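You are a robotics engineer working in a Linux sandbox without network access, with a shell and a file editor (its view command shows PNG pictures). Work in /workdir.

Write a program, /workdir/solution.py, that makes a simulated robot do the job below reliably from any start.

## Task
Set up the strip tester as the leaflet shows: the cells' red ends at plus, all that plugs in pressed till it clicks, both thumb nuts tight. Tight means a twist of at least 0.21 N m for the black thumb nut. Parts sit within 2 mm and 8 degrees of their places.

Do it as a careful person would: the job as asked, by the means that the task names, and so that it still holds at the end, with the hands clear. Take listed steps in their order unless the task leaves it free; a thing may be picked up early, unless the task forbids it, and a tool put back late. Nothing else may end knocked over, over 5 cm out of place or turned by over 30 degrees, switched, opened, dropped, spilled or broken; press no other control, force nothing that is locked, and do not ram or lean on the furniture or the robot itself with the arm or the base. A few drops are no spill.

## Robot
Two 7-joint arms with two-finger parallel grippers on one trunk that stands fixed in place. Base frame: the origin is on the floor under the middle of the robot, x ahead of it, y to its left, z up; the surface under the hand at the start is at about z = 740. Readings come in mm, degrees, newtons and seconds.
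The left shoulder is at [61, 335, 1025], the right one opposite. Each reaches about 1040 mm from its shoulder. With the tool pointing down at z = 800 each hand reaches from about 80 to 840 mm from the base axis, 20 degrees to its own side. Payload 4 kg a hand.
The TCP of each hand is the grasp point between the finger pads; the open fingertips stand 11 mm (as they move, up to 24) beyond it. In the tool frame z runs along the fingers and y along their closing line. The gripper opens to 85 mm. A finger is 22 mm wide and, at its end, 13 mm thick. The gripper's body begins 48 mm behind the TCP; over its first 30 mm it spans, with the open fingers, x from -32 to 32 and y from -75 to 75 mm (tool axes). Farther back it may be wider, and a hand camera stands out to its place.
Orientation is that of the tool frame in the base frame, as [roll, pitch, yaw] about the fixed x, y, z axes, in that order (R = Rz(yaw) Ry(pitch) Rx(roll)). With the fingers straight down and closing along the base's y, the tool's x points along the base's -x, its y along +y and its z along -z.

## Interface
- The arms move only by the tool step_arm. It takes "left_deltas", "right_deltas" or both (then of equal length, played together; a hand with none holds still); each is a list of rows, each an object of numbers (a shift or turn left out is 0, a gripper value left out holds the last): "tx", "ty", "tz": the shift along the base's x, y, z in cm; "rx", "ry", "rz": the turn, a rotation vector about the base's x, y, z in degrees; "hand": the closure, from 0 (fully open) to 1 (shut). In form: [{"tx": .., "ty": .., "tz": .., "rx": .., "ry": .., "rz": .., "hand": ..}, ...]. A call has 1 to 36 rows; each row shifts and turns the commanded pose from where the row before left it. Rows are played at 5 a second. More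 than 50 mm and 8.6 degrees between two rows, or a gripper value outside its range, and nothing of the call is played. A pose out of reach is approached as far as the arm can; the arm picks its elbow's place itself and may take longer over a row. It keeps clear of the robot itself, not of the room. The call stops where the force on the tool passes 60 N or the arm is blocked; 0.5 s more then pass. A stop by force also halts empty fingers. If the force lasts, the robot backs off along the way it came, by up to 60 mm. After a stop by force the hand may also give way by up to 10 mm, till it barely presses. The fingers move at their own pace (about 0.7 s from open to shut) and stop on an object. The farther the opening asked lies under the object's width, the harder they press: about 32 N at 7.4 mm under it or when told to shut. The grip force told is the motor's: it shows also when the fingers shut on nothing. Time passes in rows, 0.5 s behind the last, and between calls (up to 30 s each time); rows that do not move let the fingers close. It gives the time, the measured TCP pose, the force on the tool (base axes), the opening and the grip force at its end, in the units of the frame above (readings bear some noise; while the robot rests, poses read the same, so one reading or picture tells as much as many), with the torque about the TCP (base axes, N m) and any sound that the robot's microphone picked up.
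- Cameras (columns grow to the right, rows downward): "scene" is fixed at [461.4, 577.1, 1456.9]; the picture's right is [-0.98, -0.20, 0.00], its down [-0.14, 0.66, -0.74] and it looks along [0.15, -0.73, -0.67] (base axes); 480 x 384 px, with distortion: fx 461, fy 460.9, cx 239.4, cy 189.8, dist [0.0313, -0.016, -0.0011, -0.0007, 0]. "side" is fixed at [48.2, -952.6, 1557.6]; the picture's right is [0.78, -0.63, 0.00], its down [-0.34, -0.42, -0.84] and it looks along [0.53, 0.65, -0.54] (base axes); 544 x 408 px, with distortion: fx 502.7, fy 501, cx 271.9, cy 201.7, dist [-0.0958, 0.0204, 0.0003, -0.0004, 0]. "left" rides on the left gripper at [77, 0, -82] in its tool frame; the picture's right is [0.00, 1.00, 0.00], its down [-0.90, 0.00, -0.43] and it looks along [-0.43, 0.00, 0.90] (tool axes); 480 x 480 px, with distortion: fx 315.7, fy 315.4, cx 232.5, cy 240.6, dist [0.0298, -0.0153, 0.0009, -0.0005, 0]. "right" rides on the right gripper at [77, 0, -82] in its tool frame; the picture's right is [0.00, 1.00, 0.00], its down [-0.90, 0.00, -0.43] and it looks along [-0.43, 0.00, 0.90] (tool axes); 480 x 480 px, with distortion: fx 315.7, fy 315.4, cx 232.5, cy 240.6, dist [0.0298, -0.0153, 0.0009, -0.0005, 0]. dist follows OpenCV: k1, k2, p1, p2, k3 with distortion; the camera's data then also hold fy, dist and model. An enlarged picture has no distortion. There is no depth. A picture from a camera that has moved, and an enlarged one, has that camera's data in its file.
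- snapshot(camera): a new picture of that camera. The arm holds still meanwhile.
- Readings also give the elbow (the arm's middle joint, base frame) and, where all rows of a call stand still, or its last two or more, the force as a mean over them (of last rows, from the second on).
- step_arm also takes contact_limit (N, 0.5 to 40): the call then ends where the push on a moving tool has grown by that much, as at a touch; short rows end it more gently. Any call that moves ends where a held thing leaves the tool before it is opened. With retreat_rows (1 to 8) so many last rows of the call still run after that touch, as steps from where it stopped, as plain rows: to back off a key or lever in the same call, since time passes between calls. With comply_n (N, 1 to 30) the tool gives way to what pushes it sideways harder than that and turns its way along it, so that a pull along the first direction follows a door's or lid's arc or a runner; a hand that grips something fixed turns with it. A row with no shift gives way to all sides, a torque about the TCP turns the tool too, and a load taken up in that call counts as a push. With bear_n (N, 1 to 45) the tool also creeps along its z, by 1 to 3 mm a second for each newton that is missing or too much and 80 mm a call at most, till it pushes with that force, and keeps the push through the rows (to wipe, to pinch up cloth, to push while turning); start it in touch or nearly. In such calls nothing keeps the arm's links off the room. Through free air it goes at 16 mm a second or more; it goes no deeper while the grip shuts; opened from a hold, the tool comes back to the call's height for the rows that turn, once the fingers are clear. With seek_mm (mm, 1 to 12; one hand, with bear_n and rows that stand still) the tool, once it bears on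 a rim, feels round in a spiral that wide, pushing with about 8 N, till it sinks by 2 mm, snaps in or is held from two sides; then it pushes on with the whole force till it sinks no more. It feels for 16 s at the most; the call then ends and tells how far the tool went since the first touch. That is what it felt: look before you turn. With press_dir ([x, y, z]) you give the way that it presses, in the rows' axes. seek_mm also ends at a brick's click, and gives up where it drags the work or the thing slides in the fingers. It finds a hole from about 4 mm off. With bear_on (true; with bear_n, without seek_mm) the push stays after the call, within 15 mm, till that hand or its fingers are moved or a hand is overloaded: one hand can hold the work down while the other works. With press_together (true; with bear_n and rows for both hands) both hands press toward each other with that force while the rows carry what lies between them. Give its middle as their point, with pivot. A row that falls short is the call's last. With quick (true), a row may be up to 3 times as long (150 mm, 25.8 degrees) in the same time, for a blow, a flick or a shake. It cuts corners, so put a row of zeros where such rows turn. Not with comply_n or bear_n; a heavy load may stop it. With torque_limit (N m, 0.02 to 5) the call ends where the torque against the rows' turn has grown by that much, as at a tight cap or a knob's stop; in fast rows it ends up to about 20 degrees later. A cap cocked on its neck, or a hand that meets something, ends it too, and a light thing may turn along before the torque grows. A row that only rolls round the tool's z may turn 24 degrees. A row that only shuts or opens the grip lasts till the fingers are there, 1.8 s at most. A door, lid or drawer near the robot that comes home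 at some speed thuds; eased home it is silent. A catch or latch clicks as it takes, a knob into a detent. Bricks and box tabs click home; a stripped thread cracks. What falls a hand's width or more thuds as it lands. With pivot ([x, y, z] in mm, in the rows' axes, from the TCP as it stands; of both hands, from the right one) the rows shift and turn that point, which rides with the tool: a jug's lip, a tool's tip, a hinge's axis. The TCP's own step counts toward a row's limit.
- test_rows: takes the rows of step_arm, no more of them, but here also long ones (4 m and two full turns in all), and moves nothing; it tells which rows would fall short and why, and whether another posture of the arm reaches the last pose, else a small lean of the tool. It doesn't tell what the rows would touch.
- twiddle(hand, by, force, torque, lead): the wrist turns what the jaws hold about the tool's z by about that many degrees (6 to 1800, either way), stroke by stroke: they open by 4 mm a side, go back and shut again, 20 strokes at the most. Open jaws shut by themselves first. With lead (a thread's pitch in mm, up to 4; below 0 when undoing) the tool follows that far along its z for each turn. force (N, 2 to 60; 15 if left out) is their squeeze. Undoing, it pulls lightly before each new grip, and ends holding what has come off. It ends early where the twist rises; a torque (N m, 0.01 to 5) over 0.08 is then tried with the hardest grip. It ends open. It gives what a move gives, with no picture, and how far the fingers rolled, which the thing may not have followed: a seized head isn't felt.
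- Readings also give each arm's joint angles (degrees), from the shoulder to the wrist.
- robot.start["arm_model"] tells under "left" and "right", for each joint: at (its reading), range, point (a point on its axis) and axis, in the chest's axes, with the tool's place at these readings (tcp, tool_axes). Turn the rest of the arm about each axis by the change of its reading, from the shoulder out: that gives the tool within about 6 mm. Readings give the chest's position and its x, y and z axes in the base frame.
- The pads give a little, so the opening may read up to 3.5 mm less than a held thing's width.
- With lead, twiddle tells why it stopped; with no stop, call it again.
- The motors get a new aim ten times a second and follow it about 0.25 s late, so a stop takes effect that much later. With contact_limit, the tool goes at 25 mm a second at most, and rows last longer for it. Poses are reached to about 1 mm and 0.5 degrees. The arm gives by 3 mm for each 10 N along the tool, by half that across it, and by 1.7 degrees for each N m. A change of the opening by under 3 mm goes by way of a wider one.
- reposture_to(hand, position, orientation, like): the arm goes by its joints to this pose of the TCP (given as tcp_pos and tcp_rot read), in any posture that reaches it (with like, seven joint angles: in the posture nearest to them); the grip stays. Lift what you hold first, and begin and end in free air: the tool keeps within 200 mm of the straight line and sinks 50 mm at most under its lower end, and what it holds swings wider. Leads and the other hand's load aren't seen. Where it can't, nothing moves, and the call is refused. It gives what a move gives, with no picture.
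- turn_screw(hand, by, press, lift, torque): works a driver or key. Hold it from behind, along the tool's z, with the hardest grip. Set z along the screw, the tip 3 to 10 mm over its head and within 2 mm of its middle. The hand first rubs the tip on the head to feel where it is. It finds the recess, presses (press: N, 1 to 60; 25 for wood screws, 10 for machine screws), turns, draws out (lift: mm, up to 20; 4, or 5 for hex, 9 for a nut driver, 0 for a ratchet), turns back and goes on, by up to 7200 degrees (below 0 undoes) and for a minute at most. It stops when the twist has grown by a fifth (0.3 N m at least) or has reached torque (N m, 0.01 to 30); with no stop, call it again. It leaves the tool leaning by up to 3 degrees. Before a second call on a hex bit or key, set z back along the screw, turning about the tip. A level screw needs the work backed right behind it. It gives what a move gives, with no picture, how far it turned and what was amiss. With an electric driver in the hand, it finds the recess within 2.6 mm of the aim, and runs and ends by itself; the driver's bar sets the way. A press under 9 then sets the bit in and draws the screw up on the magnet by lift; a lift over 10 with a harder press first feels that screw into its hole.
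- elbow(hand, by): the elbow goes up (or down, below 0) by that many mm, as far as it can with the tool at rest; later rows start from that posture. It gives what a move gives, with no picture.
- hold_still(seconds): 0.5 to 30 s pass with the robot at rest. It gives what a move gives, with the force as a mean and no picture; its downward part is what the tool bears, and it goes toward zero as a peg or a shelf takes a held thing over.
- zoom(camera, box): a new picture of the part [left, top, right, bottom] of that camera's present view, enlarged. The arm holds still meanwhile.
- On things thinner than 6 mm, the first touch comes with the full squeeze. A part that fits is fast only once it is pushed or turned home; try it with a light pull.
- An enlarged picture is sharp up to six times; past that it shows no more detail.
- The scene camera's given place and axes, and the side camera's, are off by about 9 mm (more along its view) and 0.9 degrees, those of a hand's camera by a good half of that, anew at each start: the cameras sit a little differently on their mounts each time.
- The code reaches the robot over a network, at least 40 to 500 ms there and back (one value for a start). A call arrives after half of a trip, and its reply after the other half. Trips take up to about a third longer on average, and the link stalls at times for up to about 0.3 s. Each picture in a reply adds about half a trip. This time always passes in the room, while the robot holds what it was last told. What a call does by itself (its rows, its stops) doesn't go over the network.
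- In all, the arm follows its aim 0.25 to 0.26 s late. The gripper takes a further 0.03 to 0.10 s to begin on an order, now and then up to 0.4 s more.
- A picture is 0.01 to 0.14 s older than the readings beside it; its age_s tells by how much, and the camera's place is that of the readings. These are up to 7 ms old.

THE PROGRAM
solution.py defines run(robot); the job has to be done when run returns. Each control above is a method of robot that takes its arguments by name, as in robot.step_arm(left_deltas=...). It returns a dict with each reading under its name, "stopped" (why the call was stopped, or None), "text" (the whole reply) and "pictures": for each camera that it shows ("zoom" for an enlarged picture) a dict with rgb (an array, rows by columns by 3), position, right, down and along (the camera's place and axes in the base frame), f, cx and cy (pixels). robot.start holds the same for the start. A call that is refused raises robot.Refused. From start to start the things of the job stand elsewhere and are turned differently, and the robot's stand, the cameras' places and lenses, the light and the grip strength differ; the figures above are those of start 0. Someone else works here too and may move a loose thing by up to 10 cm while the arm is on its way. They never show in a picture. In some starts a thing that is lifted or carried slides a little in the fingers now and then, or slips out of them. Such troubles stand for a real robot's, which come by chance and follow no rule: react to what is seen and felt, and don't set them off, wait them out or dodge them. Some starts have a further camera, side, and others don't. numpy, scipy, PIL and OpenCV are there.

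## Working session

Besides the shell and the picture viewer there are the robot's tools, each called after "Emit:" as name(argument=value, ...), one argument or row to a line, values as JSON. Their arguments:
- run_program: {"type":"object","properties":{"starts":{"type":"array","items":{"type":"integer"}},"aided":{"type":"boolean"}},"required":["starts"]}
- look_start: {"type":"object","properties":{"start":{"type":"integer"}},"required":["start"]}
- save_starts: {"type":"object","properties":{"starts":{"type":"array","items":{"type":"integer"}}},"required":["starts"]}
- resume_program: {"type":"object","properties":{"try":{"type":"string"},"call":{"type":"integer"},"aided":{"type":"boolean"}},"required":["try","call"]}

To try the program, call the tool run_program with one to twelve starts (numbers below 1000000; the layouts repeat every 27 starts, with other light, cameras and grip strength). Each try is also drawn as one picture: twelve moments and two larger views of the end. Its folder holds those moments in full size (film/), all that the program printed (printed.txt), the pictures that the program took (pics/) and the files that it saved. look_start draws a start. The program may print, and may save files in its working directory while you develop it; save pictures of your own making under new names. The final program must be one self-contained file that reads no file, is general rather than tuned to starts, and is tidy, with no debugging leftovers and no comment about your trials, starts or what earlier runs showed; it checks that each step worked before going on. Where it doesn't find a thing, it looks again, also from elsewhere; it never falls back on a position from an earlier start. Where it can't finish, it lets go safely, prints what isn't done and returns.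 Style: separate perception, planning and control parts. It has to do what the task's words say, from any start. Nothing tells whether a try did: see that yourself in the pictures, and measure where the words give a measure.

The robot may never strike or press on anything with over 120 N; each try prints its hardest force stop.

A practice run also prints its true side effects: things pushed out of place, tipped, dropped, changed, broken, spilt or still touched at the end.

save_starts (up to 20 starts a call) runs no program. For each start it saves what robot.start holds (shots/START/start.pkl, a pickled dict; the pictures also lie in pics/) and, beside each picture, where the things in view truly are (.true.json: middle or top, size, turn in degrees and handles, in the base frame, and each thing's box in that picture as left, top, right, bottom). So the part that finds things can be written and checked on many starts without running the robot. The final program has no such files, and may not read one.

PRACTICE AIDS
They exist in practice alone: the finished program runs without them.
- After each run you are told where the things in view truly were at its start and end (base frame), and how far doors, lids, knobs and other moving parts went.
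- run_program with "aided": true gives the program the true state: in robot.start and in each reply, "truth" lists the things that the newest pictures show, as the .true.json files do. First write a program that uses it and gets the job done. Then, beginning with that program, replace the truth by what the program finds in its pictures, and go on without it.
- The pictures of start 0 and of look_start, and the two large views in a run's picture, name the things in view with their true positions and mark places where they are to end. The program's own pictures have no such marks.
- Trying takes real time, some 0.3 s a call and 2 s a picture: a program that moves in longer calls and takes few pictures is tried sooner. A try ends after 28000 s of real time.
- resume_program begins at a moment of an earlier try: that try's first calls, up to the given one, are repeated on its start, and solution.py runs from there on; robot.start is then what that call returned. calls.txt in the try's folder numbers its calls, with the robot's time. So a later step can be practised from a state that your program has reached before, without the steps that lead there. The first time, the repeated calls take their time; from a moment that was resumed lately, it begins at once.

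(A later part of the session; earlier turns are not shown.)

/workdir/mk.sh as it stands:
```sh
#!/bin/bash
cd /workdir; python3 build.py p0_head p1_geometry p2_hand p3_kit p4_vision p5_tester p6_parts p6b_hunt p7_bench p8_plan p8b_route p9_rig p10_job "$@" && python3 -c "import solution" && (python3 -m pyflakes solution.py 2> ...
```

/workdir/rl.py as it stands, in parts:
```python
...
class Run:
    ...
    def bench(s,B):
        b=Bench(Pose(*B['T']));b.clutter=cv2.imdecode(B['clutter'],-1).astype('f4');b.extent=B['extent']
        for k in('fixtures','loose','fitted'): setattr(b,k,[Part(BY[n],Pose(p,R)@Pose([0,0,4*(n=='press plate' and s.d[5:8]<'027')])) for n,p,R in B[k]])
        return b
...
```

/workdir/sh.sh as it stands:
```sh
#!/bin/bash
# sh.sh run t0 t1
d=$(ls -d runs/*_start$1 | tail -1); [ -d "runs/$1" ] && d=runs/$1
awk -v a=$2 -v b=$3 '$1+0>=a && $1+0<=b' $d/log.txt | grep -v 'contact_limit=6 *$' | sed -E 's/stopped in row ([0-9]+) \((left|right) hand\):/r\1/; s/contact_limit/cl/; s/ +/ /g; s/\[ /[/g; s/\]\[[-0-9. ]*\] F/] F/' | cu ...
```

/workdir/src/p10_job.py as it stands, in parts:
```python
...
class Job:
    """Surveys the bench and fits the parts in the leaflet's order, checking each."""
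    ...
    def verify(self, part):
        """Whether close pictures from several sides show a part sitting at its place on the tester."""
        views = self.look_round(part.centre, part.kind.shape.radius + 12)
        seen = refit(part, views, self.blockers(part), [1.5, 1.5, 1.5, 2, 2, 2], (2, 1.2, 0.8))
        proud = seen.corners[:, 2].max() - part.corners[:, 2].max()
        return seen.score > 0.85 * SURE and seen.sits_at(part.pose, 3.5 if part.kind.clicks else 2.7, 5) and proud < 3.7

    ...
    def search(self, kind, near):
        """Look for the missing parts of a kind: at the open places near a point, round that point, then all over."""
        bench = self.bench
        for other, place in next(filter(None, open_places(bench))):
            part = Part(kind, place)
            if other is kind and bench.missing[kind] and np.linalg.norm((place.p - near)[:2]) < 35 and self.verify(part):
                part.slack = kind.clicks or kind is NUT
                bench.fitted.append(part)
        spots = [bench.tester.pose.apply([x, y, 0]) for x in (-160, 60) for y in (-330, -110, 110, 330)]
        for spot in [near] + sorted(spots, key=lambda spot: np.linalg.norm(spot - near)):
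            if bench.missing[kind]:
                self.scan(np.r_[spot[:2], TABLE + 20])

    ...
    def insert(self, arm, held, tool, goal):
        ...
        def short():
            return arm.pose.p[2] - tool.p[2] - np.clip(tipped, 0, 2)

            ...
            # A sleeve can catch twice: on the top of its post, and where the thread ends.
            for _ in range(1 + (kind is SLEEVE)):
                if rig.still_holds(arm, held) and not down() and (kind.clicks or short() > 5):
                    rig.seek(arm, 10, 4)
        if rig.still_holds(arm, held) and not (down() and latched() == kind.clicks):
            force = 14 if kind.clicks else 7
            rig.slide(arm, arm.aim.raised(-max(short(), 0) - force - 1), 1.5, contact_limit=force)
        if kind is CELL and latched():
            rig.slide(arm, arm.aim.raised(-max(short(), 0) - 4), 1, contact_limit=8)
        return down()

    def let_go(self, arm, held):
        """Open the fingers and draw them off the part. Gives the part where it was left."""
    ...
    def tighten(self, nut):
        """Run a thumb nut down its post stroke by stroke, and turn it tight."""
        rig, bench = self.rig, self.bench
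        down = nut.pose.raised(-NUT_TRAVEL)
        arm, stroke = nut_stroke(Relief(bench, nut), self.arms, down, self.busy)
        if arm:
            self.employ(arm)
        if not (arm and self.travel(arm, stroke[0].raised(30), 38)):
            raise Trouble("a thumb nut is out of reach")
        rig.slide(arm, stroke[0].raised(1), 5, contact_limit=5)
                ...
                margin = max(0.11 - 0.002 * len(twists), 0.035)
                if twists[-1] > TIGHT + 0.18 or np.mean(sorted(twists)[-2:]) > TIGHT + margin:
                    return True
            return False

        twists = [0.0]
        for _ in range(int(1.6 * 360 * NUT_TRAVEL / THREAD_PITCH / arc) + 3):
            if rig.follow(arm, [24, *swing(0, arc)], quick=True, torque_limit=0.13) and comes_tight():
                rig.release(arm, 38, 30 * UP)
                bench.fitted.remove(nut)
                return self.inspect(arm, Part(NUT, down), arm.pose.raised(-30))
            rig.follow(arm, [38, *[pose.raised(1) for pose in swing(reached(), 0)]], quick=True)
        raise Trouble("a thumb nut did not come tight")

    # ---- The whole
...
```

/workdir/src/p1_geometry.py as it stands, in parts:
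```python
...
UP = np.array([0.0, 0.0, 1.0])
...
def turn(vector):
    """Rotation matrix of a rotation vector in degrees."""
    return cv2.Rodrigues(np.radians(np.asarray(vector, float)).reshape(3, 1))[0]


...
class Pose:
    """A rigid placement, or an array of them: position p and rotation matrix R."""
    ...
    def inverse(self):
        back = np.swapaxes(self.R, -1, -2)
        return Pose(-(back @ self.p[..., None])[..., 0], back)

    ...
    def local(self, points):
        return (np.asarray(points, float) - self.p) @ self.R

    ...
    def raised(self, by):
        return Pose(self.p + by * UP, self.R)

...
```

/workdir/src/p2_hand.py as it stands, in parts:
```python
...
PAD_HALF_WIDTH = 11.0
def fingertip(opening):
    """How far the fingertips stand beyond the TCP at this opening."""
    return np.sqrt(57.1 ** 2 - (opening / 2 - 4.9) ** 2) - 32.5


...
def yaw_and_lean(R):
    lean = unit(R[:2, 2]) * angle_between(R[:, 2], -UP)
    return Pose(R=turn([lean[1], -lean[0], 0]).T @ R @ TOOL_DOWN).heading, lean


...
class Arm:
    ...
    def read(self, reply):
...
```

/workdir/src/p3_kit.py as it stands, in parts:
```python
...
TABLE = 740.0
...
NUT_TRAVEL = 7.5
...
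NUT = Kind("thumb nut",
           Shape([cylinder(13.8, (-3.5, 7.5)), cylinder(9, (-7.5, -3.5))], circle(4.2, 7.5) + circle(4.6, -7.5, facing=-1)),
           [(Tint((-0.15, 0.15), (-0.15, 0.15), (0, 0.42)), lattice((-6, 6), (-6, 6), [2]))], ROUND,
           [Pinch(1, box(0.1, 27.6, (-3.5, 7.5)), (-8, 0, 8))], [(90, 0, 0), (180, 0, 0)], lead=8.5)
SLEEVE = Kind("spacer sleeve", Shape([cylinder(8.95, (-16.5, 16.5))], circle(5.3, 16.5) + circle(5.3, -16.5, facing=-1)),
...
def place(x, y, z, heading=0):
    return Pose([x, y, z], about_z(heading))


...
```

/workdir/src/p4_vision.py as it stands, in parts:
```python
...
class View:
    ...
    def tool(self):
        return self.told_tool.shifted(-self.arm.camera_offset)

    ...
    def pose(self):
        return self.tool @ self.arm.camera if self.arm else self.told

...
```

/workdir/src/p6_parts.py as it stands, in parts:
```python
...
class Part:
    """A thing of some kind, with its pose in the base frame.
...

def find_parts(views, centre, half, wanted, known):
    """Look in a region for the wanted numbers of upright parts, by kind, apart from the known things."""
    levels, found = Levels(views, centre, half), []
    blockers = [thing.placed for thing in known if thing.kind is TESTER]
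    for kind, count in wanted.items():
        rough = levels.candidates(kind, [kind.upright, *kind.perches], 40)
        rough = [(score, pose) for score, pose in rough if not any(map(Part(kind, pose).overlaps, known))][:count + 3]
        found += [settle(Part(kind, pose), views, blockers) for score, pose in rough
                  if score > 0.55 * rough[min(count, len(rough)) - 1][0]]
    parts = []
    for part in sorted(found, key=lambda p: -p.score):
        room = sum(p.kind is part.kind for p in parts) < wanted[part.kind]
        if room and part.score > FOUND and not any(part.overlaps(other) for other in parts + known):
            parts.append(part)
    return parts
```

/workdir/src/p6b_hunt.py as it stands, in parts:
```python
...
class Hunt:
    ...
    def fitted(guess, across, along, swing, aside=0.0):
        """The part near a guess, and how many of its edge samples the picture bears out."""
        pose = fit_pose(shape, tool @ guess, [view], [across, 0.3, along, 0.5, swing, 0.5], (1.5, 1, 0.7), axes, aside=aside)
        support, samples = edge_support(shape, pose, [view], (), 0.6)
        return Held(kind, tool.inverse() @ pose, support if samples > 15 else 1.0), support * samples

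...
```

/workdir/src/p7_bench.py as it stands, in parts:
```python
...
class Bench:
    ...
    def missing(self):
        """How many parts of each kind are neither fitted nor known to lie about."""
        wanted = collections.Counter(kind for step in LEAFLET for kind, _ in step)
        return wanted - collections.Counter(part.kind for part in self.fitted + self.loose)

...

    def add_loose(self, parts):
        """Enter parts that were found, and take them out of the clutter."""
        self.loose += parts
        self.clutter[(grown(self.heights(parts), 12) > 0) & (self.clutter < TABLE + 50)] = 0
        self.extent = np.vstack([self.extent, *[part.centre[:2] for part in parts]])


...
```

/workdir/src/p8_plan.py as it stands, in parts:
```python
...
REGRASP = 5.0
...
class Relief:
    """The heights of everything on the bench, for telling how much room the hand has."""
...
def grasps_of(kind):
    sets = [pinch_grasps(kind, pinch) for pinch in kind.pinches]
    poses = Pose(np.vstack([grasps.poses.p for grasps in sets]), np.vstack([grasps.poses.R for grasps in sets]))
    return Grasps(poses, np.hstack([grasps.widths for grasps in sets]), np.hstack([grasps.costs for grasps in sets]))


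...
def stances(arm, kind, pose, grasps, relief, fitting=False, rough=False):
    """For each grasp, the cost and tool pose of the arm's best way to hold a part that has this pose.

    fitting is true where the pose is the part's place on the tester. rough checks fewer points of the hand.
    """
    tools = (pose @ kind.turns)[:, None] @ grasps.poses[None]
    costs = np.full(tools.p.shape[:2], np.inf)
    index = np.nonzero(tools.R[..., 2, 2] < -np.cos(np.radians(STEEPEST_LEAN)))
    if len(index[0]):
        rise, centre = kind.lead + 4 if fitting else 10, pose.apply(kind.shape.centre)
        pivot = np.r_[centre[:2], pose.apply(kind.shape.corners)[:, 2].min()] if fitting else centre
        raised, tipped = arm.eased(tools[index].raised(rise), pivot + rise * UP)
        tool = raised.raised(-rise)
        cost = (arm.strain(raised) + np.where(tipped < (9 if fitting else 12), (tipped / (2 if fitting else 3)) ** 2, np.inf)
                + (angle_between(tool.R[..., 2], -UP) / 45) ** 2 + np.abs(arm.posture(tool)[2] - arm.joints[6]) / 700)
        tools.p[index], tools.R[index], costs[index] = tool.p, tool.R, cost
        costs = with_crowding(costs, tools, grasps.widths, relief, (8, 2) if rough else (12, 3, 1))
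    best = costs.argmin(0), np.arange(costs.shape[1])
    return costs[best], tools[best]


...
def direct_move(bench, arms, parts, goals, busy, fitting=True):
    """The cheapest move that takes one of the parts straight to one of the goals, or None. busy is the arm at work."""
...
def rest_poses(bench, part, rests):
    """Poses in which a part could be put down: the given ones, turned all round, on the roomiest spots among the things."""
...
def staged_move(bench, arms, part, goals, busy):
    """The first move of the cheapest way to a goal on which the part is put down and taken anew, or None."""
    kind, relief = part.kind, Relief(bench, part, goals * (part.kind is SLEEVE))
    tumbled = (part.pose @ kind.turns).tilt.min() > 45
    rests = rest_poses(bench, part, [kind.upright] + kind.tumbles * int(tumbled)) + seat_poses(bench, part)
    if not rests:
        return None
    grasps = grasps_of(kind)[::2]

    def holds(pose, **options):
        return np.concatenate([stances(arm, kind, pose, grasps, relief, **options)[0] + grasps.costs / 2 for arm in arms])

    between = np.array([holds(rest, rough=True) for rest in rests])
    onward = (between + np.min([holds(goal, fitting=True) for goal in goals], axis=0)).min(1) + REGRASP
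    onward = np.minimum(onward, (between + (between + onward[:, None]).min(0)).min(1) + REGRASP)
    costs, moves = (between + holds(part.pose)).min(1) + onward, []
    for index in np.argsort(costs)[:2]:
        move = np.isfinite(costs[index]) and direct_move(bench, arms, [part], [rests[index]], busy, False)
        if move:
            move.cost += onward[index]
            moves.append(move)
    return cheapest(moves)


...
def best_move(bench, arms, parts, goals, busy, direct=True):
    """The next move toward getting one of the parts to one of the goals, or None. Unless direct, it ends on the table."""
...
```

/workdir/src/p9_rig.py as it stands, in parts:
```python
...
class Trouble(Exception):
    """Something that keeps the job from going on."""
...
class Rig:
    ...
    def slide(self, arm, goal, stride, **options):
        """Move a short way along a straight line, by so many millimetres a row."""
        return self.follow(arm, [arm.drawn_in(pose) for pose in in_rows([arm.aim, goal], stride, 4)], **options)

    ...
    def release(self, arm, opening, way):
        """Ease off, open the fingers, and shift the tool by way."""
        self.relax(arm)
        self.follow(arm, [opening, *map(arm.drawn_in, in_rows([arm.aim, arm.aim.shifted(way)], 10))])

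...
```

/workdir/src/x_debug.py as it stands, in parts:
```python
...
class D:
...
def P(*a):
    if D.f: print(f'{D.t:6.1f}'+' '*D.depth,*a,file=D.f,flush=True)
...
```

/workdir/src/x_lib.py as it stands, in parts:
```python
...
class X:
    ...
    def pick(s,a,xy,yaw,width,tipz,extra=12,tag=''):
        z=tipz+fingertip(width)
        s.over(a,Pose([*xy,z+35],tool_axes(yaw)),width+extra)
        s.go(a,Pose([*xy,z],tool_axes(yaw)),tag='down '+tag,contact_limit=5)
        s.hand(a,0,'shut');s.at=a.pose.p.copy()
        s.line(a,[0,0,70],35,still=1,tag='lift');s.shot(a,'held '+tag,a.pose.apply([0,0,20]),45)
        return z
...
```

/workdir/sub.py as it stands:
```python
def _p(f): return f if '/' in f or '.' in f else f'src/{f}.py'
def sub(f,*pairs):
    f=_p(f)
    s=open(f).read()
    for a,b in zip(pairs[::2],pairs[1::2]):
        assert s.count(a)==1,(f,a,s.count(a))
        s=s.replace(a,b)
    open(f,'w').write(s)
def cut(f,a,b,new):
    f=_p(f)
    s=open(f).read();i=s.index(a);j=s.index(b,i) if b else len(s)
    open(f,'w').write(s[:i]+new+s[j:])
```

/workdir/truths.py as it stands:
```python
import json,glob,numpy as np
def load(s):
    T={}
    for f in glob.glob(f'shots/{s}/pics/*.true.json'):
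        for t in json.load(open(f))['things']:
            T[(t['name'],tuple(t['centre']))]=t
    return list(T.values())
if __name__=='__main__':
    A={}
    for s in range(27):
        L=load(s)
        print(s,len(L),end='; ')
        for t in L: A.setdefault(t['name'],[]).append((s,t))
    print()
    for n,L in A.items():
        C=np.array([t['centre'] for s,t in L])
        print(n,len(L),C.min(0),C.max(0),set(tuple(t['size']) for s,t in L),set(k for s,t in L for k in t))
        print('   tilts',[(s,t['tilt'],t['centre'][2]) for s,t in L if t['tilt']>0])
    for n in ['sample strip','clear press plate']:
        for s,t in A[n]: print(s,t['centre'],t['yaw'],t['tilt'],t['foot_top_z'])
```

```bash
cd /workdir && export OMP_NUM_THREADS=1 OPENBLAS_NUM_THREADS=1 && cat > t_nut4.py <<'EOF'
exec(open('rl.py').read())
r=Run('328');arms=list(r.arms.values())
p=r.L['plans'][14]
print(len(grasps_of(NUT).costs))
for start in (Pose([731.1,-16.9,747.5],turn([180,0,0])),Pose([659.3,113.9,822.5],turn([180,0,0])),Pose([731.1,-16.9,747.5])):
    b=r.bench(p['bench']);goals=[Pose(*g) for g in p['goals']]
    b.loose=[x for x in b.loose if x.kind is not NUT];part=Part(NUT,start);b.loose.append(part)
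    for k in range(5):
        t=time.time();m=best_move(b,arms,[part],goals,None,not b.strays)
        y,l=yaw_and_lean(m.pick.R);put=m.goal and (m.goal@part.pose.inverse()@m.pick)
        print(k,part.centre,round(float(part.pose.tilt)),f'cost {m.cost:.1f}',m.arm.name,'y',round(y),l.round(),'in tool',m.pick.local(m.part.centre)-[0,0,fingertip(m.width)],m.goal and (m.goal.p,round(float(m.goal.tilt))),m.fitting,f'{time.time()-t:.0f}s')
        if m.fitting or not m.goal: break
        b.loose.remove(part);part=Part(NUT,m.goal);b.loose.append(part)
EOF
python3 t_nut4.py; ./sh.sh 331 0 3000 200 | grep -B1 -A7 'INSERT . <cell' 
```

```text
918
0 [731.1 -16.9 747.5] 180 cost 19.2 right y -180 [10. -0.] in tool [-7.53  0.   -2.09] (array([410. , 135. , 747.5]), 180) False 11s
1220.9 ~ inhand cell v117 s1.00 [-0.1 -0.0 0.0][0.0 0.0 0.0]
1220.9 INSERT L <cell [0.5 0.0 19.1] t176 h0 s1.00> [581.4 98.9 803.0] [581.3 99.7 784.0]
1222.7 . slide L 4 [581.7 98.4 817.8] y90 l[0 4] e [0.3 -0.5 -0.2] 0.2 F [0.0 -0.6 -0.5] T [2 2 1] w14.4/43 sw2 cl=4 
1224.5 . lower L 10 [581.3 96.8 809.7] y90 l[0 4] e [-0.1 -2.1 12.7] 0.3 F [0.0 -3.2 -1.6] T [-7 -2 2] w14.4/42 sw2 cl=4 STOP:r6 TOUCH
1229.4 . seek L 3 [581.5 97.1 806.1] y90 l[-1 4] e [0.2 -1.8 -4.6] 0.3 F [-0.9 -0.8 0.5] T [-9 0 -1] w14.4/43 sw2 bear_n=10 seek_mm=4 STOP:r3 it sank and bears again, or is held from two sides; the co
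1231.5 . slide L 8 [581.5 97.0 806.1] y90 l[-1 4] e [0.0 -0.1 7.1] 0.0 F [-0.4 0.2 -0.2] T [-9 -1 0] w14.4/43 sw1 cl=8 STOP:r7 TOUCH
1231.5 insert -> True
1233.5 . release L 3 [581.7 97.3 821.2] y90 l[0 4] e [0.1 0.3 0.1] 0.1 F [-0.8 0.0 0.4] T [0 2 1] w32.1/0 sw1 
1235.6 . travel L 5 [582.8 93.6 889.7] y90 l[0 4] e [1.5 -1.0 1.8] 0.2 F [-0.4 0.4 0.0] T [-3 -4 0] w32.1/0 sw1 28,45,3,69,2,68,64 
--
1281.4 ~ inhand cell v125 s1.00 [0.4 0.0 0.3][0.0 1.1 0.1]
1281.4 INSERT L <cell [0.4 0.0 21.8] t11 h0 s1.00> [581.4 161.9 805.4] [581.4 165.7 784.0]
1283.1 . slide L 4 [581.2 161.0 819.1] y90 l[0 11] e [-0.2 -0.9 -1.3] 0.3 F [-0.6 0.0 -0.8] T [2 4 1] w14.2/43 sw5 cl=4 
1285.1 . lower L 10 [581.6 161.3 811.3] y90 l[0 11] e [0.2 -0.6 11.9] 0.5 F [-0.9 -2.4 0.3] T [-3 2 1] w14.2/43 sw5 cl=4 STOP:r6 TOUCH
1288.7 . seek L 3 [581.1 161.2 803.5] y90 l[0 12] e [-1.1 -1.7 -7.6] 0.8 F [0.8 -0.7 -0.2] T [0 1 -4] w14.2/43 sw5 bear_n=10 seek_mm=4 STOP:r3 it sank and bears again, or is held from two sides; the c
1290.4 . slide L 5 [581.1 161.2 803.5] y90 l[0 12] e [0.0 0.0 4.0] 0.1 F [-2.2 0.5 8.1] T [6 6 -4] w14.2/43 sw5 cl=8 
1290.4 insert -> True
1291.3 . relax L 1 [581.1 161.2 803.5] y90 l[0 12] e [1.1 -0.3 -0.2] 0.1 F [2.4 -2.5 -0.4] T [2 -3 -4] w14.2/43 sw5 
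1292.2 . relax L 1 [581.1 161.1 803.5] y90 l[0 12] e [-0.1 0.9 -0.0] 0.1 F [0.2 1.8 0.9] T [4 -1 -2] w14.2/43 sw5 Traceback (most recent call last):
  File "/workdir/t_nut4.py", line 10, in <module>
    y,l=yaw_and_lean(m.pick.R);put=m.goal and (m.goal@part.pose.inverse()@m.pick)
                     ^^^^^^
AttributeError: 'NoneType' object has no attribute 'pick'
```

```bash
cd /workdir && export OMP_NUM_THREADS=1 OPENBLAS_NUM_THREADS=1 && cat > t_nut5.py <<'EOF'
exec(open('rl.py').read())
r=Run('328');arms=list(r.arms.values())
p=r.L['plans'][14]
for start in (Pose([731.1,-16.9,747.5],turn([180,0,0])),Pose([410,135,747.5],turn([180,0,0]))):
    bench=b=r.bench(p['bench']);goals=[Pose(*g) for g in p['goals']]
    b.loose=[x for x in b.loose if x.kind is not NUT];part=Part(NUT,start);b.loose.append(part)
    kind, relief = part.kind, Relief(bench, part)
    rests = rest_poses(bench, part, [kind.upright] + kind.tumbles)
    grasps = grasps_of(kind)[::2]
    def holds(pose, **options):
        return np.concatenate([stances(arm, kind, pose, grasps, relief, **options)[0] + grasps.costs / 2 for arm in arms])
    between = np.array([holds(rest, rough=True) for rest in rests])
    onward1 = (between + np.min([holds(goal, fitting=True) for goal in goals], axis=0)).min(1) + REGRASP
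    onward = np.minimum(onward1, (between + (between + onward1[:, None]).min(0)).min(1) + REGRASP)
    first=(between + holds(part.pose)).min(1)
    for k in np.argsort(first+onward)[:14]:
        q=rests[k];m=direct_move(bench,arms,[part],[q],None,False)
        print(q.p,round(float(q.tilt)),q.R[:,2],f'{first[k]:.1f} {onward1[k]:.1f} {onward[k]:.1f}',m and round(m.cost,1))
    print()
EOF
python3 t_nut5.py
```

```text
[410.  135.  747.5] 180 [ 0. -0. -1.] 2.6 inf 16.4 2.7
[415.   25.  747.5] 180 [ 0. -0. -1.] 2.5 inf 16.6 2.6
[560.  205.  747.5] 180 [ 0. -0. -1.] 3.1 inf 16.3 3.2
[415.   25.  753.8] 90 [-0.87 -0.5   0.  ] 83.0 7.4 7.4 None
[415.   25.  753.8] 90 [-0.5  -0.87  0.  ] 83.2 7.7 7.7 None
[410.  135.  753.8] 90 [-0.5  -0.87  0.  ] 83.5 7.4 7.4 None
[560.  200.  753.8] 90 [ 0. -1.  0.] 82.9 8.2 8.2 None
[420.   25.  753.8] 90 [-0.87  0.5   0.  ] 83.6 7.7 7.7 None
[410.  140.  753.8] 90 [0.5  0.87 0.  ] 84.0 7.5 7.5 None
[415.   30.  753.8] 90 [0.87 0.5  0.  ] 83.9 7.7 7.7 None
[415.  135.  753.8] 90 [-0.87 -0.5   0.  ] 83.5 8.3 8.3 None
[410.  135.  753.8] 90 [0. 1. 0.] 84.1 7.8 7.8 None
[415.   30.  753.8] 90 [0.5  0.87 0.  ] 84.6 7.5 7.5 None
[560.  205.  753.8] 90 [-0.5  -0.87  0.  ] 82.7 9.4 9.4 None

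[415.   25.  753.8] 90 [-0.87 -0.5   0.  ] 7.1 7.4 7.4 None
[420.   25.  753.8] 90 [-0.87  0.5   0.  ] 7.0 7.7 7.7 None
[415.   25.  753.8] 90 [-0.5  -0.87  0.  ] 7.3 7.7 7.7 None
[410.  135.  753.8] 90 [-0.5  -0.87  0.  ] 7.7 7.4 7.4 None
[560.  200.  753.8] 90 [ 0. -1.  0.] 7.0 8.2 8.2 None
[415.  135.  753.8] 90 [-0.87  0.5   0.  ] 6.6 8.9 8.9 None
[410.  140.  753.8] 90 [0.5  0.87 0.  ] 8.1 7.5 7.5 None
[420.   30.  753.8] 90 [-0.5   0.87  0.  ] 7.1 8.5 8.5 None
[415.   30.  753.8] 90 [0.87 0.5  0.  ] 8.0 7.7 7.7 None
[420.   25.  753.8] 90 [ 0.87 -0.5   0.  ] 8.1 7.6 7.6 None
[415.  135.  753.8] 90 [-0.87 -0.5   0.  ] 7.6 8.3 8.3 None
[410.  135.  753.8] 90 [0. 1. 0.] 8.2 7.8 7.8 None
[415.   30.  753.8] 90 [0.5  0.87 0.  ] 8.8 7.5 7.5 None
[560.  205.  753.8] 90 [-0.5  -0.87  0.  ] 6.8 9.4 9.4 None
```

```bash
cd /workdir && cat src/p2_hand.py
```

```text
# ======================================================================================
# The robot's hand and arms
# ======================================================================================

TOOL_DOWN = np.diag([-1.0, 1.0, -1.0])
CAMERA_MOUNT = Pose([77.0, 0.0, -81.5], about_z(90) @ turn([-25.44, 0, 0]))
PICTURE_SIZE = 480
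FULL_OPENING = 85.0
PAD_HALF_WIDTH = 11.0


def fingertip(opening):
    """How far the fingertips stand beyond the TCP at this opening."""
    return np.sqrt(57.1 ** 2 - (opening / 2 - 4.9) ** 2) - 32.5


# Boxes in the tool frame, as ranges of x, y and z, that enclose the gripper's body, the wrist and the camera.
HAND_BOXES = [((-32, 32), (-40, 40), (-80, -49)), ((-38, 38), (-44, 44), (-150, -80)), ((-46, 46), (-46, 46), (-350, -135)),
              ((62, 100), (-15, 15), (-135, -78)), ((-54, 78), (-47, 47), (-168, -135)), ((-54, 62), (-40, 40), (-135, -82))]


def finger_boxes(opening, held=None):
    """Boxes that enclose the fingers. With held, they cover all positions between that width and the opening."""
    inner, outer = (opening if held is None else held) / 2, opening / 2
    tip, back, knuckle = fingertip(2 * inner), fingertip(opening), outer + 33
    finger = [((-11, 11), (inner, outer + 7.5), (back - 38, tip)),
              ((-8, 8), (inner, outer + 13), (back - 38, tip - 3)),
              ((-14, 14), (inner, outer + 18), (back - 58, tip - 35)),
              ((-11, 11), (inner, knuckle), (back - 62, tip - 41)),
              ((-20, 20), (inner, outer + 16), (-90, tip - 41)),
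              ((-14, 14), (30, (2 * knuckle + 70) / 3), (-70, tip - 52)),
              ((-14, 14), (30, (knuckle + 140) / 3), (-80, tip - 66)),
              ((-14, 14), (30, 70), (-100, tip - 80))]
    return finger + [(x, (-y[1], -y[0]), z) for x, y, z in finger]


@functools.lru_cache(maxsize=None)
def hand_points(opening, held=None):
    """Points on the hand's surface in the tool frame, and how much room each needs round it to cover the gaps."""
    boxes = np.array(HAND_BOXES + finger_boxes(opening, held), float)
    centres, halves = boxes.mean(2), np.ptp(boxes, axis=2) / 2
    points, pads = [], []
    for centre, half in zip(centres, halves):
        spacing = 3.7 if centre[2] + half[2] > 0 else 12.0 if centre[2] > -110 else 20.0
        grid = np.array(list(itertools.product(*[np.linspace(-1, 1, int(2 * h / spacing) + 2) for h in half])))
        skin = centre + half * grid[np.abs(grid).max(1) == 1]
        skin = skin[~(np.abs(skin[:, None] - centres) < halves - 0.1).all(2).any(1)]
        points.append(skin)
        pads.append(np.full(len(skin), 0.0 if spacing < 4 else spacing / 2))
    return np.vstack(points), np.concatenate(pads)


def tool_axes(yaw, lean=(0.0, 0.0)):
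    """Tool orientation from a yaw and from the degrees that the fingers lean toward +x and +y."""
    return turn([lean[1], -lean[0], 0]) @ about_z(yaw) @ TOOL_DOWN


def yaw_and_lean(R):
    lean = unit(R[:2, 2]) * angle_between(R[:, 2], -UP)
    return Pose(R=turn([lean[1], -lean[0], 0]).T @ R @ TOOL_DOWN).heading, lean


def in_rows(path, stride=46.0, swing=8.2):
    """The poses after the first, with more put between them where one row would be too long."""
    poses = []
    for a, b in zip(path, path[1:]):
        step = np.r_[b.p - a.p, turn_vector(b.R @ a.R.T)]
        count = int(max(np.linalg.norm(step[:3]) / stride, np.linalg.norm(step[3:]) / swing)) + 1
        poses += [a.nudged(step * k / count) for k in range(1, count + 1)]
    return poses


class Arm:
    """What one arm can reach, and its latest readings. shunned lists tool poses at which it has failed."""

    LONGEST, SHORTEST = 727.0, 275.0
    COMPLIANCE = 0.65
    HOME_JOINTS = [-23, 14, 0, 100, 0, 70, 133]

    def __init__(self, name, start):
        self.name = name
        self.side = 1.0 if name == "left" else -1.0
        model = start["arm_model"][name]
        joints = np.array(model["point"])
        self.shoulder = joints[1] + start["chest position"]
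        self.upper = np.linalg.norm(joints[3] - joints[1])
        self.fore = np.linalg.norm(joints[5] - joints[3])
        self.hand = np.linalg.norm(model["tcp"] - joints[5])
        self.camera_offset = np.zeros(3)
        self.camera = CAMERA_MOUNT
        lens = start["pictures"][name]
        self.focal, self.principal = lens["f"], np.array([lens["cx"], lens["cy"]])
        self.white = None
        self.shunned = []
        self.home = Pose([380, self.side * 470, 1030], tool_axes(self.side * 70))
        self.read(start)
        self.aim = self.pose

    def read(self, reply):
        def value(key):
            return np.array(reply[f"{self.name}_{key}"], float)

        self.pose = Pose(value("tcp_pos"), Rotation.from_euler("xyz", value("tcp_rot"), degrees=True).as_matrix())
        self.opening = float(value("gripper_width"))
        self.squeeze = float(value("grip_force"))
        self.force, self.torque = value("contact_force"), value("wrist_torque")
        self.joints, self.elbow = value("joint angles"), value("elbow")

    @property
    def loaded(self):
        return np.linalg.norm(self.force) > 2.5

    @property
    def give(self):
        """How far the force on the tool has pushed it from where it is told to be."""
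        return self.COMPLIANCE * self.force * self.loaded

    def settle(self, aim):
        """Update where the tool is told to be, from the last row's pose if the rows ran to their end."""
        felt = self.pose.shifted(-self.give)
        doubt = 1 + np.linalg.norm(self.give) / 5
        if aim is None or aim.gap(felt)[0] > 3 * doubt or aim.gap(felt)[1] > 1.5 * doubt:
            self.aim = felt
        else:
            self.aim = aim if self.loaded else aim.nudged(0.4 * np.r_[felt.p - aim.p, turn_vector(felt.R @ aim.R.T)])

    @property
    def swivel(self):
        """Degrees that the elbow stands turned away from its highest place."""
        along = unit(self.wrist(self.pose))
        elbow = self.elbow - self.shoulder
        return angle_between(elbow - (elbow @ along) * along, UP - along[2] * along)

    def wrist(self, pose):
        """The wrist's place, seen from the shoulder."""
        return pose.p - self.hand * pose.R[..., 2] - self.shoulder

    @property
    def twisted(self):
        """Whether the wrist has flipped over or the elbow has sunk, so that plans for the usual posture don't hold."""
        return self.joints[5] < 0 or self.swivel > 70

    def posture(self, pose):
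        """At tool poses, with the elbow up: shoulder-to-wrist distance, wrist bend and wrist roll.

        Also gives the part of the bend that lies in the arm's plane; the wrist flips over where that passes zero.
        """
        line = self.wrist(pose)
        stretch = np.linalg.norm(line, axis=-1, keepdims=True)
        along = line / stretch
        above = unit(UP - along[..., 2:] * along)
        cosine = np.clip((self.fore ** 2 + stretch ** 2 - self.upper ** 2) / (2 * self.fore * stretch), -1, 1)
        sine = np.sqrt(1 - cosine ** 2)
        x, y, z = np.einsum("...i,...ij->j...", along * cosine - above * sine, pose.R)
        inward = -((along * sine + above * cosine) * pose.R[..., 2]).sum(-1)
        angles = np.degrees([np.arccos(np.clip(z, -1, 1)), -self.side * np.arctan2(y, x), np.arctan2(inward, z)])
        return stretch[..., 0], *angles

    def strain(self, pose):
        """How awkward tool poses are for this arm: 0 is easy, infinity is out of reach."""
        stretch, bend, roll, crook = self.posture(pose)
        across = -self.side * (self.wrist(pose) + self.shoulder)[..., 1]
        possible = ((self.SHORTEST < stretch) & (stretch < self.LONGEST + 3) & (3 < crook) & (bend < 110)
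                    & (np.abs(roll) < 165) & (across < 260))
        excess = [(stretch - 700) / 22, (340 - stretch) / 50, (28 - crook) / 10, (bend - 100) / 10,
                  (np.abs(roll) - 125) / 30, (across - 80) / 100]
        dislike = sum(np.clip(9 - np.linalg.norm(pose.p - other.p, axis=-1) / 20
                              - 12 * np.linalg.norm(pose.R - other.R, axis=(-2, -1)), 0, 6) for other in self.shunned)
        return np.where(possible, np.sum(np.maximum(excess, 0) ** 2, axis=0) + dislike, np.inf)

    def eased(self, pose, pivot):
        """Tool poses, tipped about a level axis through a point as far as is needed to reach them, and by how much."""
        tipped = 0.0
        for _ in range(3):
            line = self.wrist(pose)
            axis = unit(np.cross(line, UP))
            gain = -(np.cross(axis, line + self.shoulder - pivot) * unit(line)).sum(-1)
            angle = np.degrees(np.maximum(np.linalg.norm(line, axis=-1) - (self.LONGEST - 3), 0) / np.maximum(gain, 100))
            pose = pose.swung(Rotation.from_rotvec(axis * angle[..., None], degrees=True).as_matrix(), pivot)
            tipped = tipped + angle
        return pose, tipped

    def drawn_in(self, pose):
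        """The pose, moved level toward the shoulder as far as is needed to reach it."""
        line = self.wrist(pose)
        room = np.sqrt(max((self.LONGEST + 2) ** 2 - line[2] ** 2, 0.0))
        return pose.shifted(-unit(line * [1, 1, 0]) * max(np.linalg.norm(line[:2]) - room, 0.0))

    def glide(self, start, goal, roll):
        """Poses from start to goal, turning the way round that the wrist's range allows.

        roll is the wrist's roll at the start. Also gives the roll at the goal.
        """
        (yaw0, lean0), (yaw1, lean1) = yaw_and_lean(start.R), yaw_and_lean(goal.R)

        def between(swing, shares):
            return [Pose(start.p + t * (goal.p - start.p), tool_axes(yaw0 + t * swing, lean0 + t * (lean1 - lean0)))
                    for t in shares]

        swing = wrap(yaw1 - yaw0)
        rolls = self.posture(Pose.stack(between(swing, np.linspace(0, 1, 9))))[2]
        end = roll + wrap(rolls[0] - roll) + wrap(np.diff(rolls)).sum()
        swing -= self.side * 360 * round((rolls[-1] - end) / 360)
        turning = abs(swing) + np.linalg.norm(lean1 - lean0)
        count = int(max(np.linalg.norm(goal.p - start.p) / 42, turning / 8)) + 1
        return between(swing, np.arange(1, count + 1) / count), rolls[-1]

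    def legs(self, corners):
        """The ways from where the tool is to each corner in turn, kept within reach."""
        legs, start, roll = [], self.aim, self.joints[6]
        for corner in corners:
            poses, roll = self.glide(start, corner, roll)
            legs.append([start, *map(self.drawn_in, poses)])
            start = legs[-1][-1]
        return legs
```

```bash
cd /workdir && export OMP_NUM_THREADS=1 OPENBLAS_NUM_THREADS=1 && cat > e.py <<'EOF'
exec(open('sub.py').read())
sub('p8_plan','''        tools.p[index], tools.R[index], costs[index] = tool.p, tool.R, cost
''','''        tips = tool.p[:, 2] + fingertip(grasps.widths[index[1]]) * tool.R[:, 2, 2] - PAD_HALF_WIDTH * np.abs(tool.R[:, 2, 0])
        tools.p[index], tools.R[index], costs[index] = tool.p, tool.R, np.where(tips > TABLE + 0.5, cost, np.inf)
''')
EOF
python3 e.py; python3 t_nut5.py | awk 'NR<=6 || (NR>15 && NR<22)'; sed -i 's/(-3.5, 7.5)), (-8, 0, 8))\]/(-3.5, 7.5)), range(-8, 9, 4))]/' src/p3_kit.py; python3 t_nut5.py | awk 'NR<=6 || (NR>15 && NR<22)'; python3 t_nut4.py
```

```text
[410.  135.  747.5] 180 [ 0. -0. -1.] 2.6 inf 25.7 2.7
[415.   25.  747.5] 0 [0. 0. 1.] inf 5.2 5.2 None
[560.  205.  747.5] 0 [0. 0. 1.] inf 5.2 5.2 None
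[410.  135.  747.5] 0 [0. 0. 1.] inf 5.2 5.2 None
[410.  140.  753.8] 90 [ 0. -1.  0.] inf 7.4 7.4 None
[560.  200.  753.8] 90 [ 0. -1.  0.] inf 8.2 8.2 None
[410.  135.  747.5] 180 [ 0. -0. -1.] 0.6 inf 25.7 1.1
[415.   25.  747.5] 0 [0. 0. 1.] inf 5.2 5.2 None
[560.  205.  747.5] 0 [0. 0. 1.] inf 5.2 5.2 None
[410.  135.  747.5] 0 [0. 0. 1.] inf 5.2 5.2 None
[410.  140.  753.8] 90 [ 0. -1.  0.] inf 7.4 7.4 None
[560.  200.  753.8] 90 [ 0. -1.  0.] inf 8.2 8.2 None
[415.   25.  747.5] 180 [ 0. -0. -1.] 2.4 inf 17.8 2.6
[410.  135.  747.5] 180 [ 0. -0. -1.] 2.5 inf 17.8 2.7
[560.  205.  747.5] 180 [ 0. -0. -1.] 2.7 inf 17.9 3.2
[410.  135.  753.8] 90 [-0.5  -0.87  0.  ] 78.0 7.4 7.4 82.3
[415.  135.  753.8] 90 [-0.87 -0.5   0.  ] 77.7 8.2 8.2 82.0
[410.  140.  753.8] 90 [0.5  0.87 0.  ] 78.6 7.5 7.5 81.7
[410.  135.  753.8] 90 [-0.5  -0.87  0.  ] 6.6 7.4 7.4 10.8
[415.  135.  753.8] 90 [-0.87 -0.5   0.  ] 6.3 8.2 8.2 10.6
[410.  140.  753.8] 90 [0.5  0.87 0.  ] 7.1 7.5 7.5 10.2
[415.   30.  753.8] 90 [0.87 0.5  0.  ] 7.2 7.7 7.7 10.3
[560.  205.  753.8] 90 [-0.5  -0.87  0.  ] 5.6 9.3 9.3 None
[420.   25.  753.8] 90 [ 0.87 -0.5   0.  ] 7.3 7.6 7.6 10.4
1554
0 [731.1 -16.9 747.5] 180 cost 20.4 right y -180 [10. -0.] in tool [-7.53  0.   -2.09] (array([415. ,  25. , 747.5]), 180) False 14s
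1 [415.   25.  747.5] 180 cost 18.2 left y 30 [26. 15.] in tool [ 2.46 -0.   -2.  ] (array([410. , 135. , 753.8]), 90) False 15s
2 [410.  135.  753.8] 90 cost 3.1 left y 60 [20. 35.] in tool [-1.53 -0.   -2.61] (array([659.26, 113.86, 830.  ]), 0) True 2s
0 [659.3 113.9 822.5] 180 cost 18.5 left y 75 [-13. -48.] in tool [-3.61 -0.   -1.81] (array([410. , 135. , 753.8]), 90) False 16s
1 [410.  135.  753.8] 90 cost 3.1 left y 60 [20. 35.] in tool [-1.53 -0.   -2.61] (array([659.26, 113.86, 830.  ]), 0) True 3s
0 [731.1 -16.9 747.5] 0 cost 2.3 left y 180 [10.  0.] in tool [-8.23  0.   -2.4 ] (array([659.26, 113.86, 830.  ]), 0) True 4s
```

```bash
cd /workdir && export OMP_NUM_THREADS=1 OPENBLAS_NUM_THREADS=1 && cat > e.py <<'EOF'
exec(open('sub.py').read())
sub('p8_plan','''    for index in np.argsort(costs)[:2]:
        move = np.isfinite(costs[index]) and direct_move(bench, arms, [part], [rests[index]], busy, False)
''','''    for index in np.argsort(costs)[:8]:
        move = len(moves) < 2 and np.isfinite(costs[index]) and direct_move(bench, arms, [part], [rests[index]], busy, False)
''')
sub('p7_bench','''    def add_loose(self, parts):
''','''    def add_loose(self, parts):
''')
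sub('p6_parts','''def find_parts(views, centre''','''def overturned(nut):
    """A thumb nut that was set on its post upside down: it takes no thread that way, and drops onto the plate."""
    part = Part(NUT, nut.pose.raised(-NUT_TRAVEL) @ Pose(R=turn([180, 0, 0])))
    part.examined = True
    return part


def find_parts(views, centre''')
sub('p10_job','''            if other is kind and bench.missing[kind] and np.linalg.norm((place.p - near)[:2]) < 35 and self.verify(part):
                part.slack = kind.clicks or kind is NUT
                bench.fitted.append(part)
''','''            if other is kind and bench.missing[kind] and np.linalg.norm((place.p - near)[:2]) < 35:
                if self.verify(part):
                    part.slack = kind.clicks or kind is NUT
                    bench.fitted.append(part)
                elif kind is NUT and self.verify(overturned(part)):
                    bench.loose.append(overturned(part))
''',
'''        raise Trouble("a thumb nut did not come tight")
''','''        rig.release(arm, 38, 30 * UP)
        bench.fitted.remove(nut)
        bench.loose.append(overturned(nut))
''',
'''"""Run a thumb nut down its post stroke by stroke, and turn it tight."""''',
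'''"""Run a thumb nut down its post stroke by stroke, and turn it tight. One that only spins has to come off again."""''',
'''            rig.slide(arm, arm.aim.raised(-max(short(), 0) - 4), 1, contact_limit=8)
''','''            rig.slide(arm, arm.aim.raised(-max(short(), 0) - 4), 1, contact_limit=8)
            if short() > 2:
                rig.slide(arm, arm.aim.raised(-short() - 12), 1.5, contact_limit=14)
''')
EOF
python3 e.py; cat src/x_drop.py; cat > src/x_flip.py <<'EOF'
D.cap=3200
_np=next_places;FL=dict(n=0)
def next_places(bench):
    kind,places=_np(bench)
    if kind is NUT and FL['n']<1: places=[p@Pose(R=turn([180,0,0])) for p in places];P('FLIP goal')
    return kind,places
_insp=Job.inspect
def inspect(self,arm,part,tool):
    if part.kind is NUT and part.pose.tilt>90:
        FL['n']+=1;slack=part.slack;part=Part(NUT,part.pose@Pose(R=turn([180,0,0])));part.slack=slack;P('FLIP placed')
    return _insp(self,arm,part,tool)
Job.inspect=inspect
EOF
./mk.sh && python3 lint.py; ./mk.sh x_debug x_flip
```

```text
# practice harness: let parts fall from the hand in mid-carry
D.drops=0;D.dropped=set();D.rng=np.random.default_rng(int(time.time()*1000)%100000)
DROP_P={'probe block':.2,'end stop':.6,'sample strip':.9,'spacer sleeve':.5,'press plate':.9,'thumb nut':.5,'cell':.5,'fuse':.6,'relay':.6,'green lamp':.5,'red lamp':.5}
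_travel=Job.travel
def travel(self,arm,goal,opening=None,held=None,relief=None):
    key=len(self.bench.fitted)
    if held and key not in D.dropped and np.linalg.norm(goal.p-arm.pose.p)>60:
        D.dropped.add(key)
        if D.rng.random()<DROP_P[held.kind.name]:
            rows=route(relief or Relief(self.bench),arm,goal,*bulk([arm.opening],held));k=int(len(rows)*D.rng.uniform(.3,.92));aim=arm.aim;R=[]
            for i,p in enumerate(rows[:k+3]):
                R.append(dict(zip(("tx","ty","tz","rx","ry","rz"),map(float,[*(p.p-aim.p)/10,*turn_vector(p.R@aim.R.T)]))));aim=p
                if i==k:R[-1]['hand']=closure(held.width+14)
            for f in range(0,len(R),36): self.rig.call('step_arm',**{arm.name+'_deltas':R[f:f+36]})
            arm.settle(None);P('DROP',held.kind.name,'row',k,'of',len(rows),rows[k].p);D.drops+=1
            self.rig.follow(arm,[arm.aim.raised(20),0]);return False
    return _travel(self,arm,goal,opening,held,relief)
Job.travel=travel
unused []
2714 lines; over 120: 51 over 130: 0 126
no doc: ['read', 'points_in', 'make', 'make', 'cost']
```

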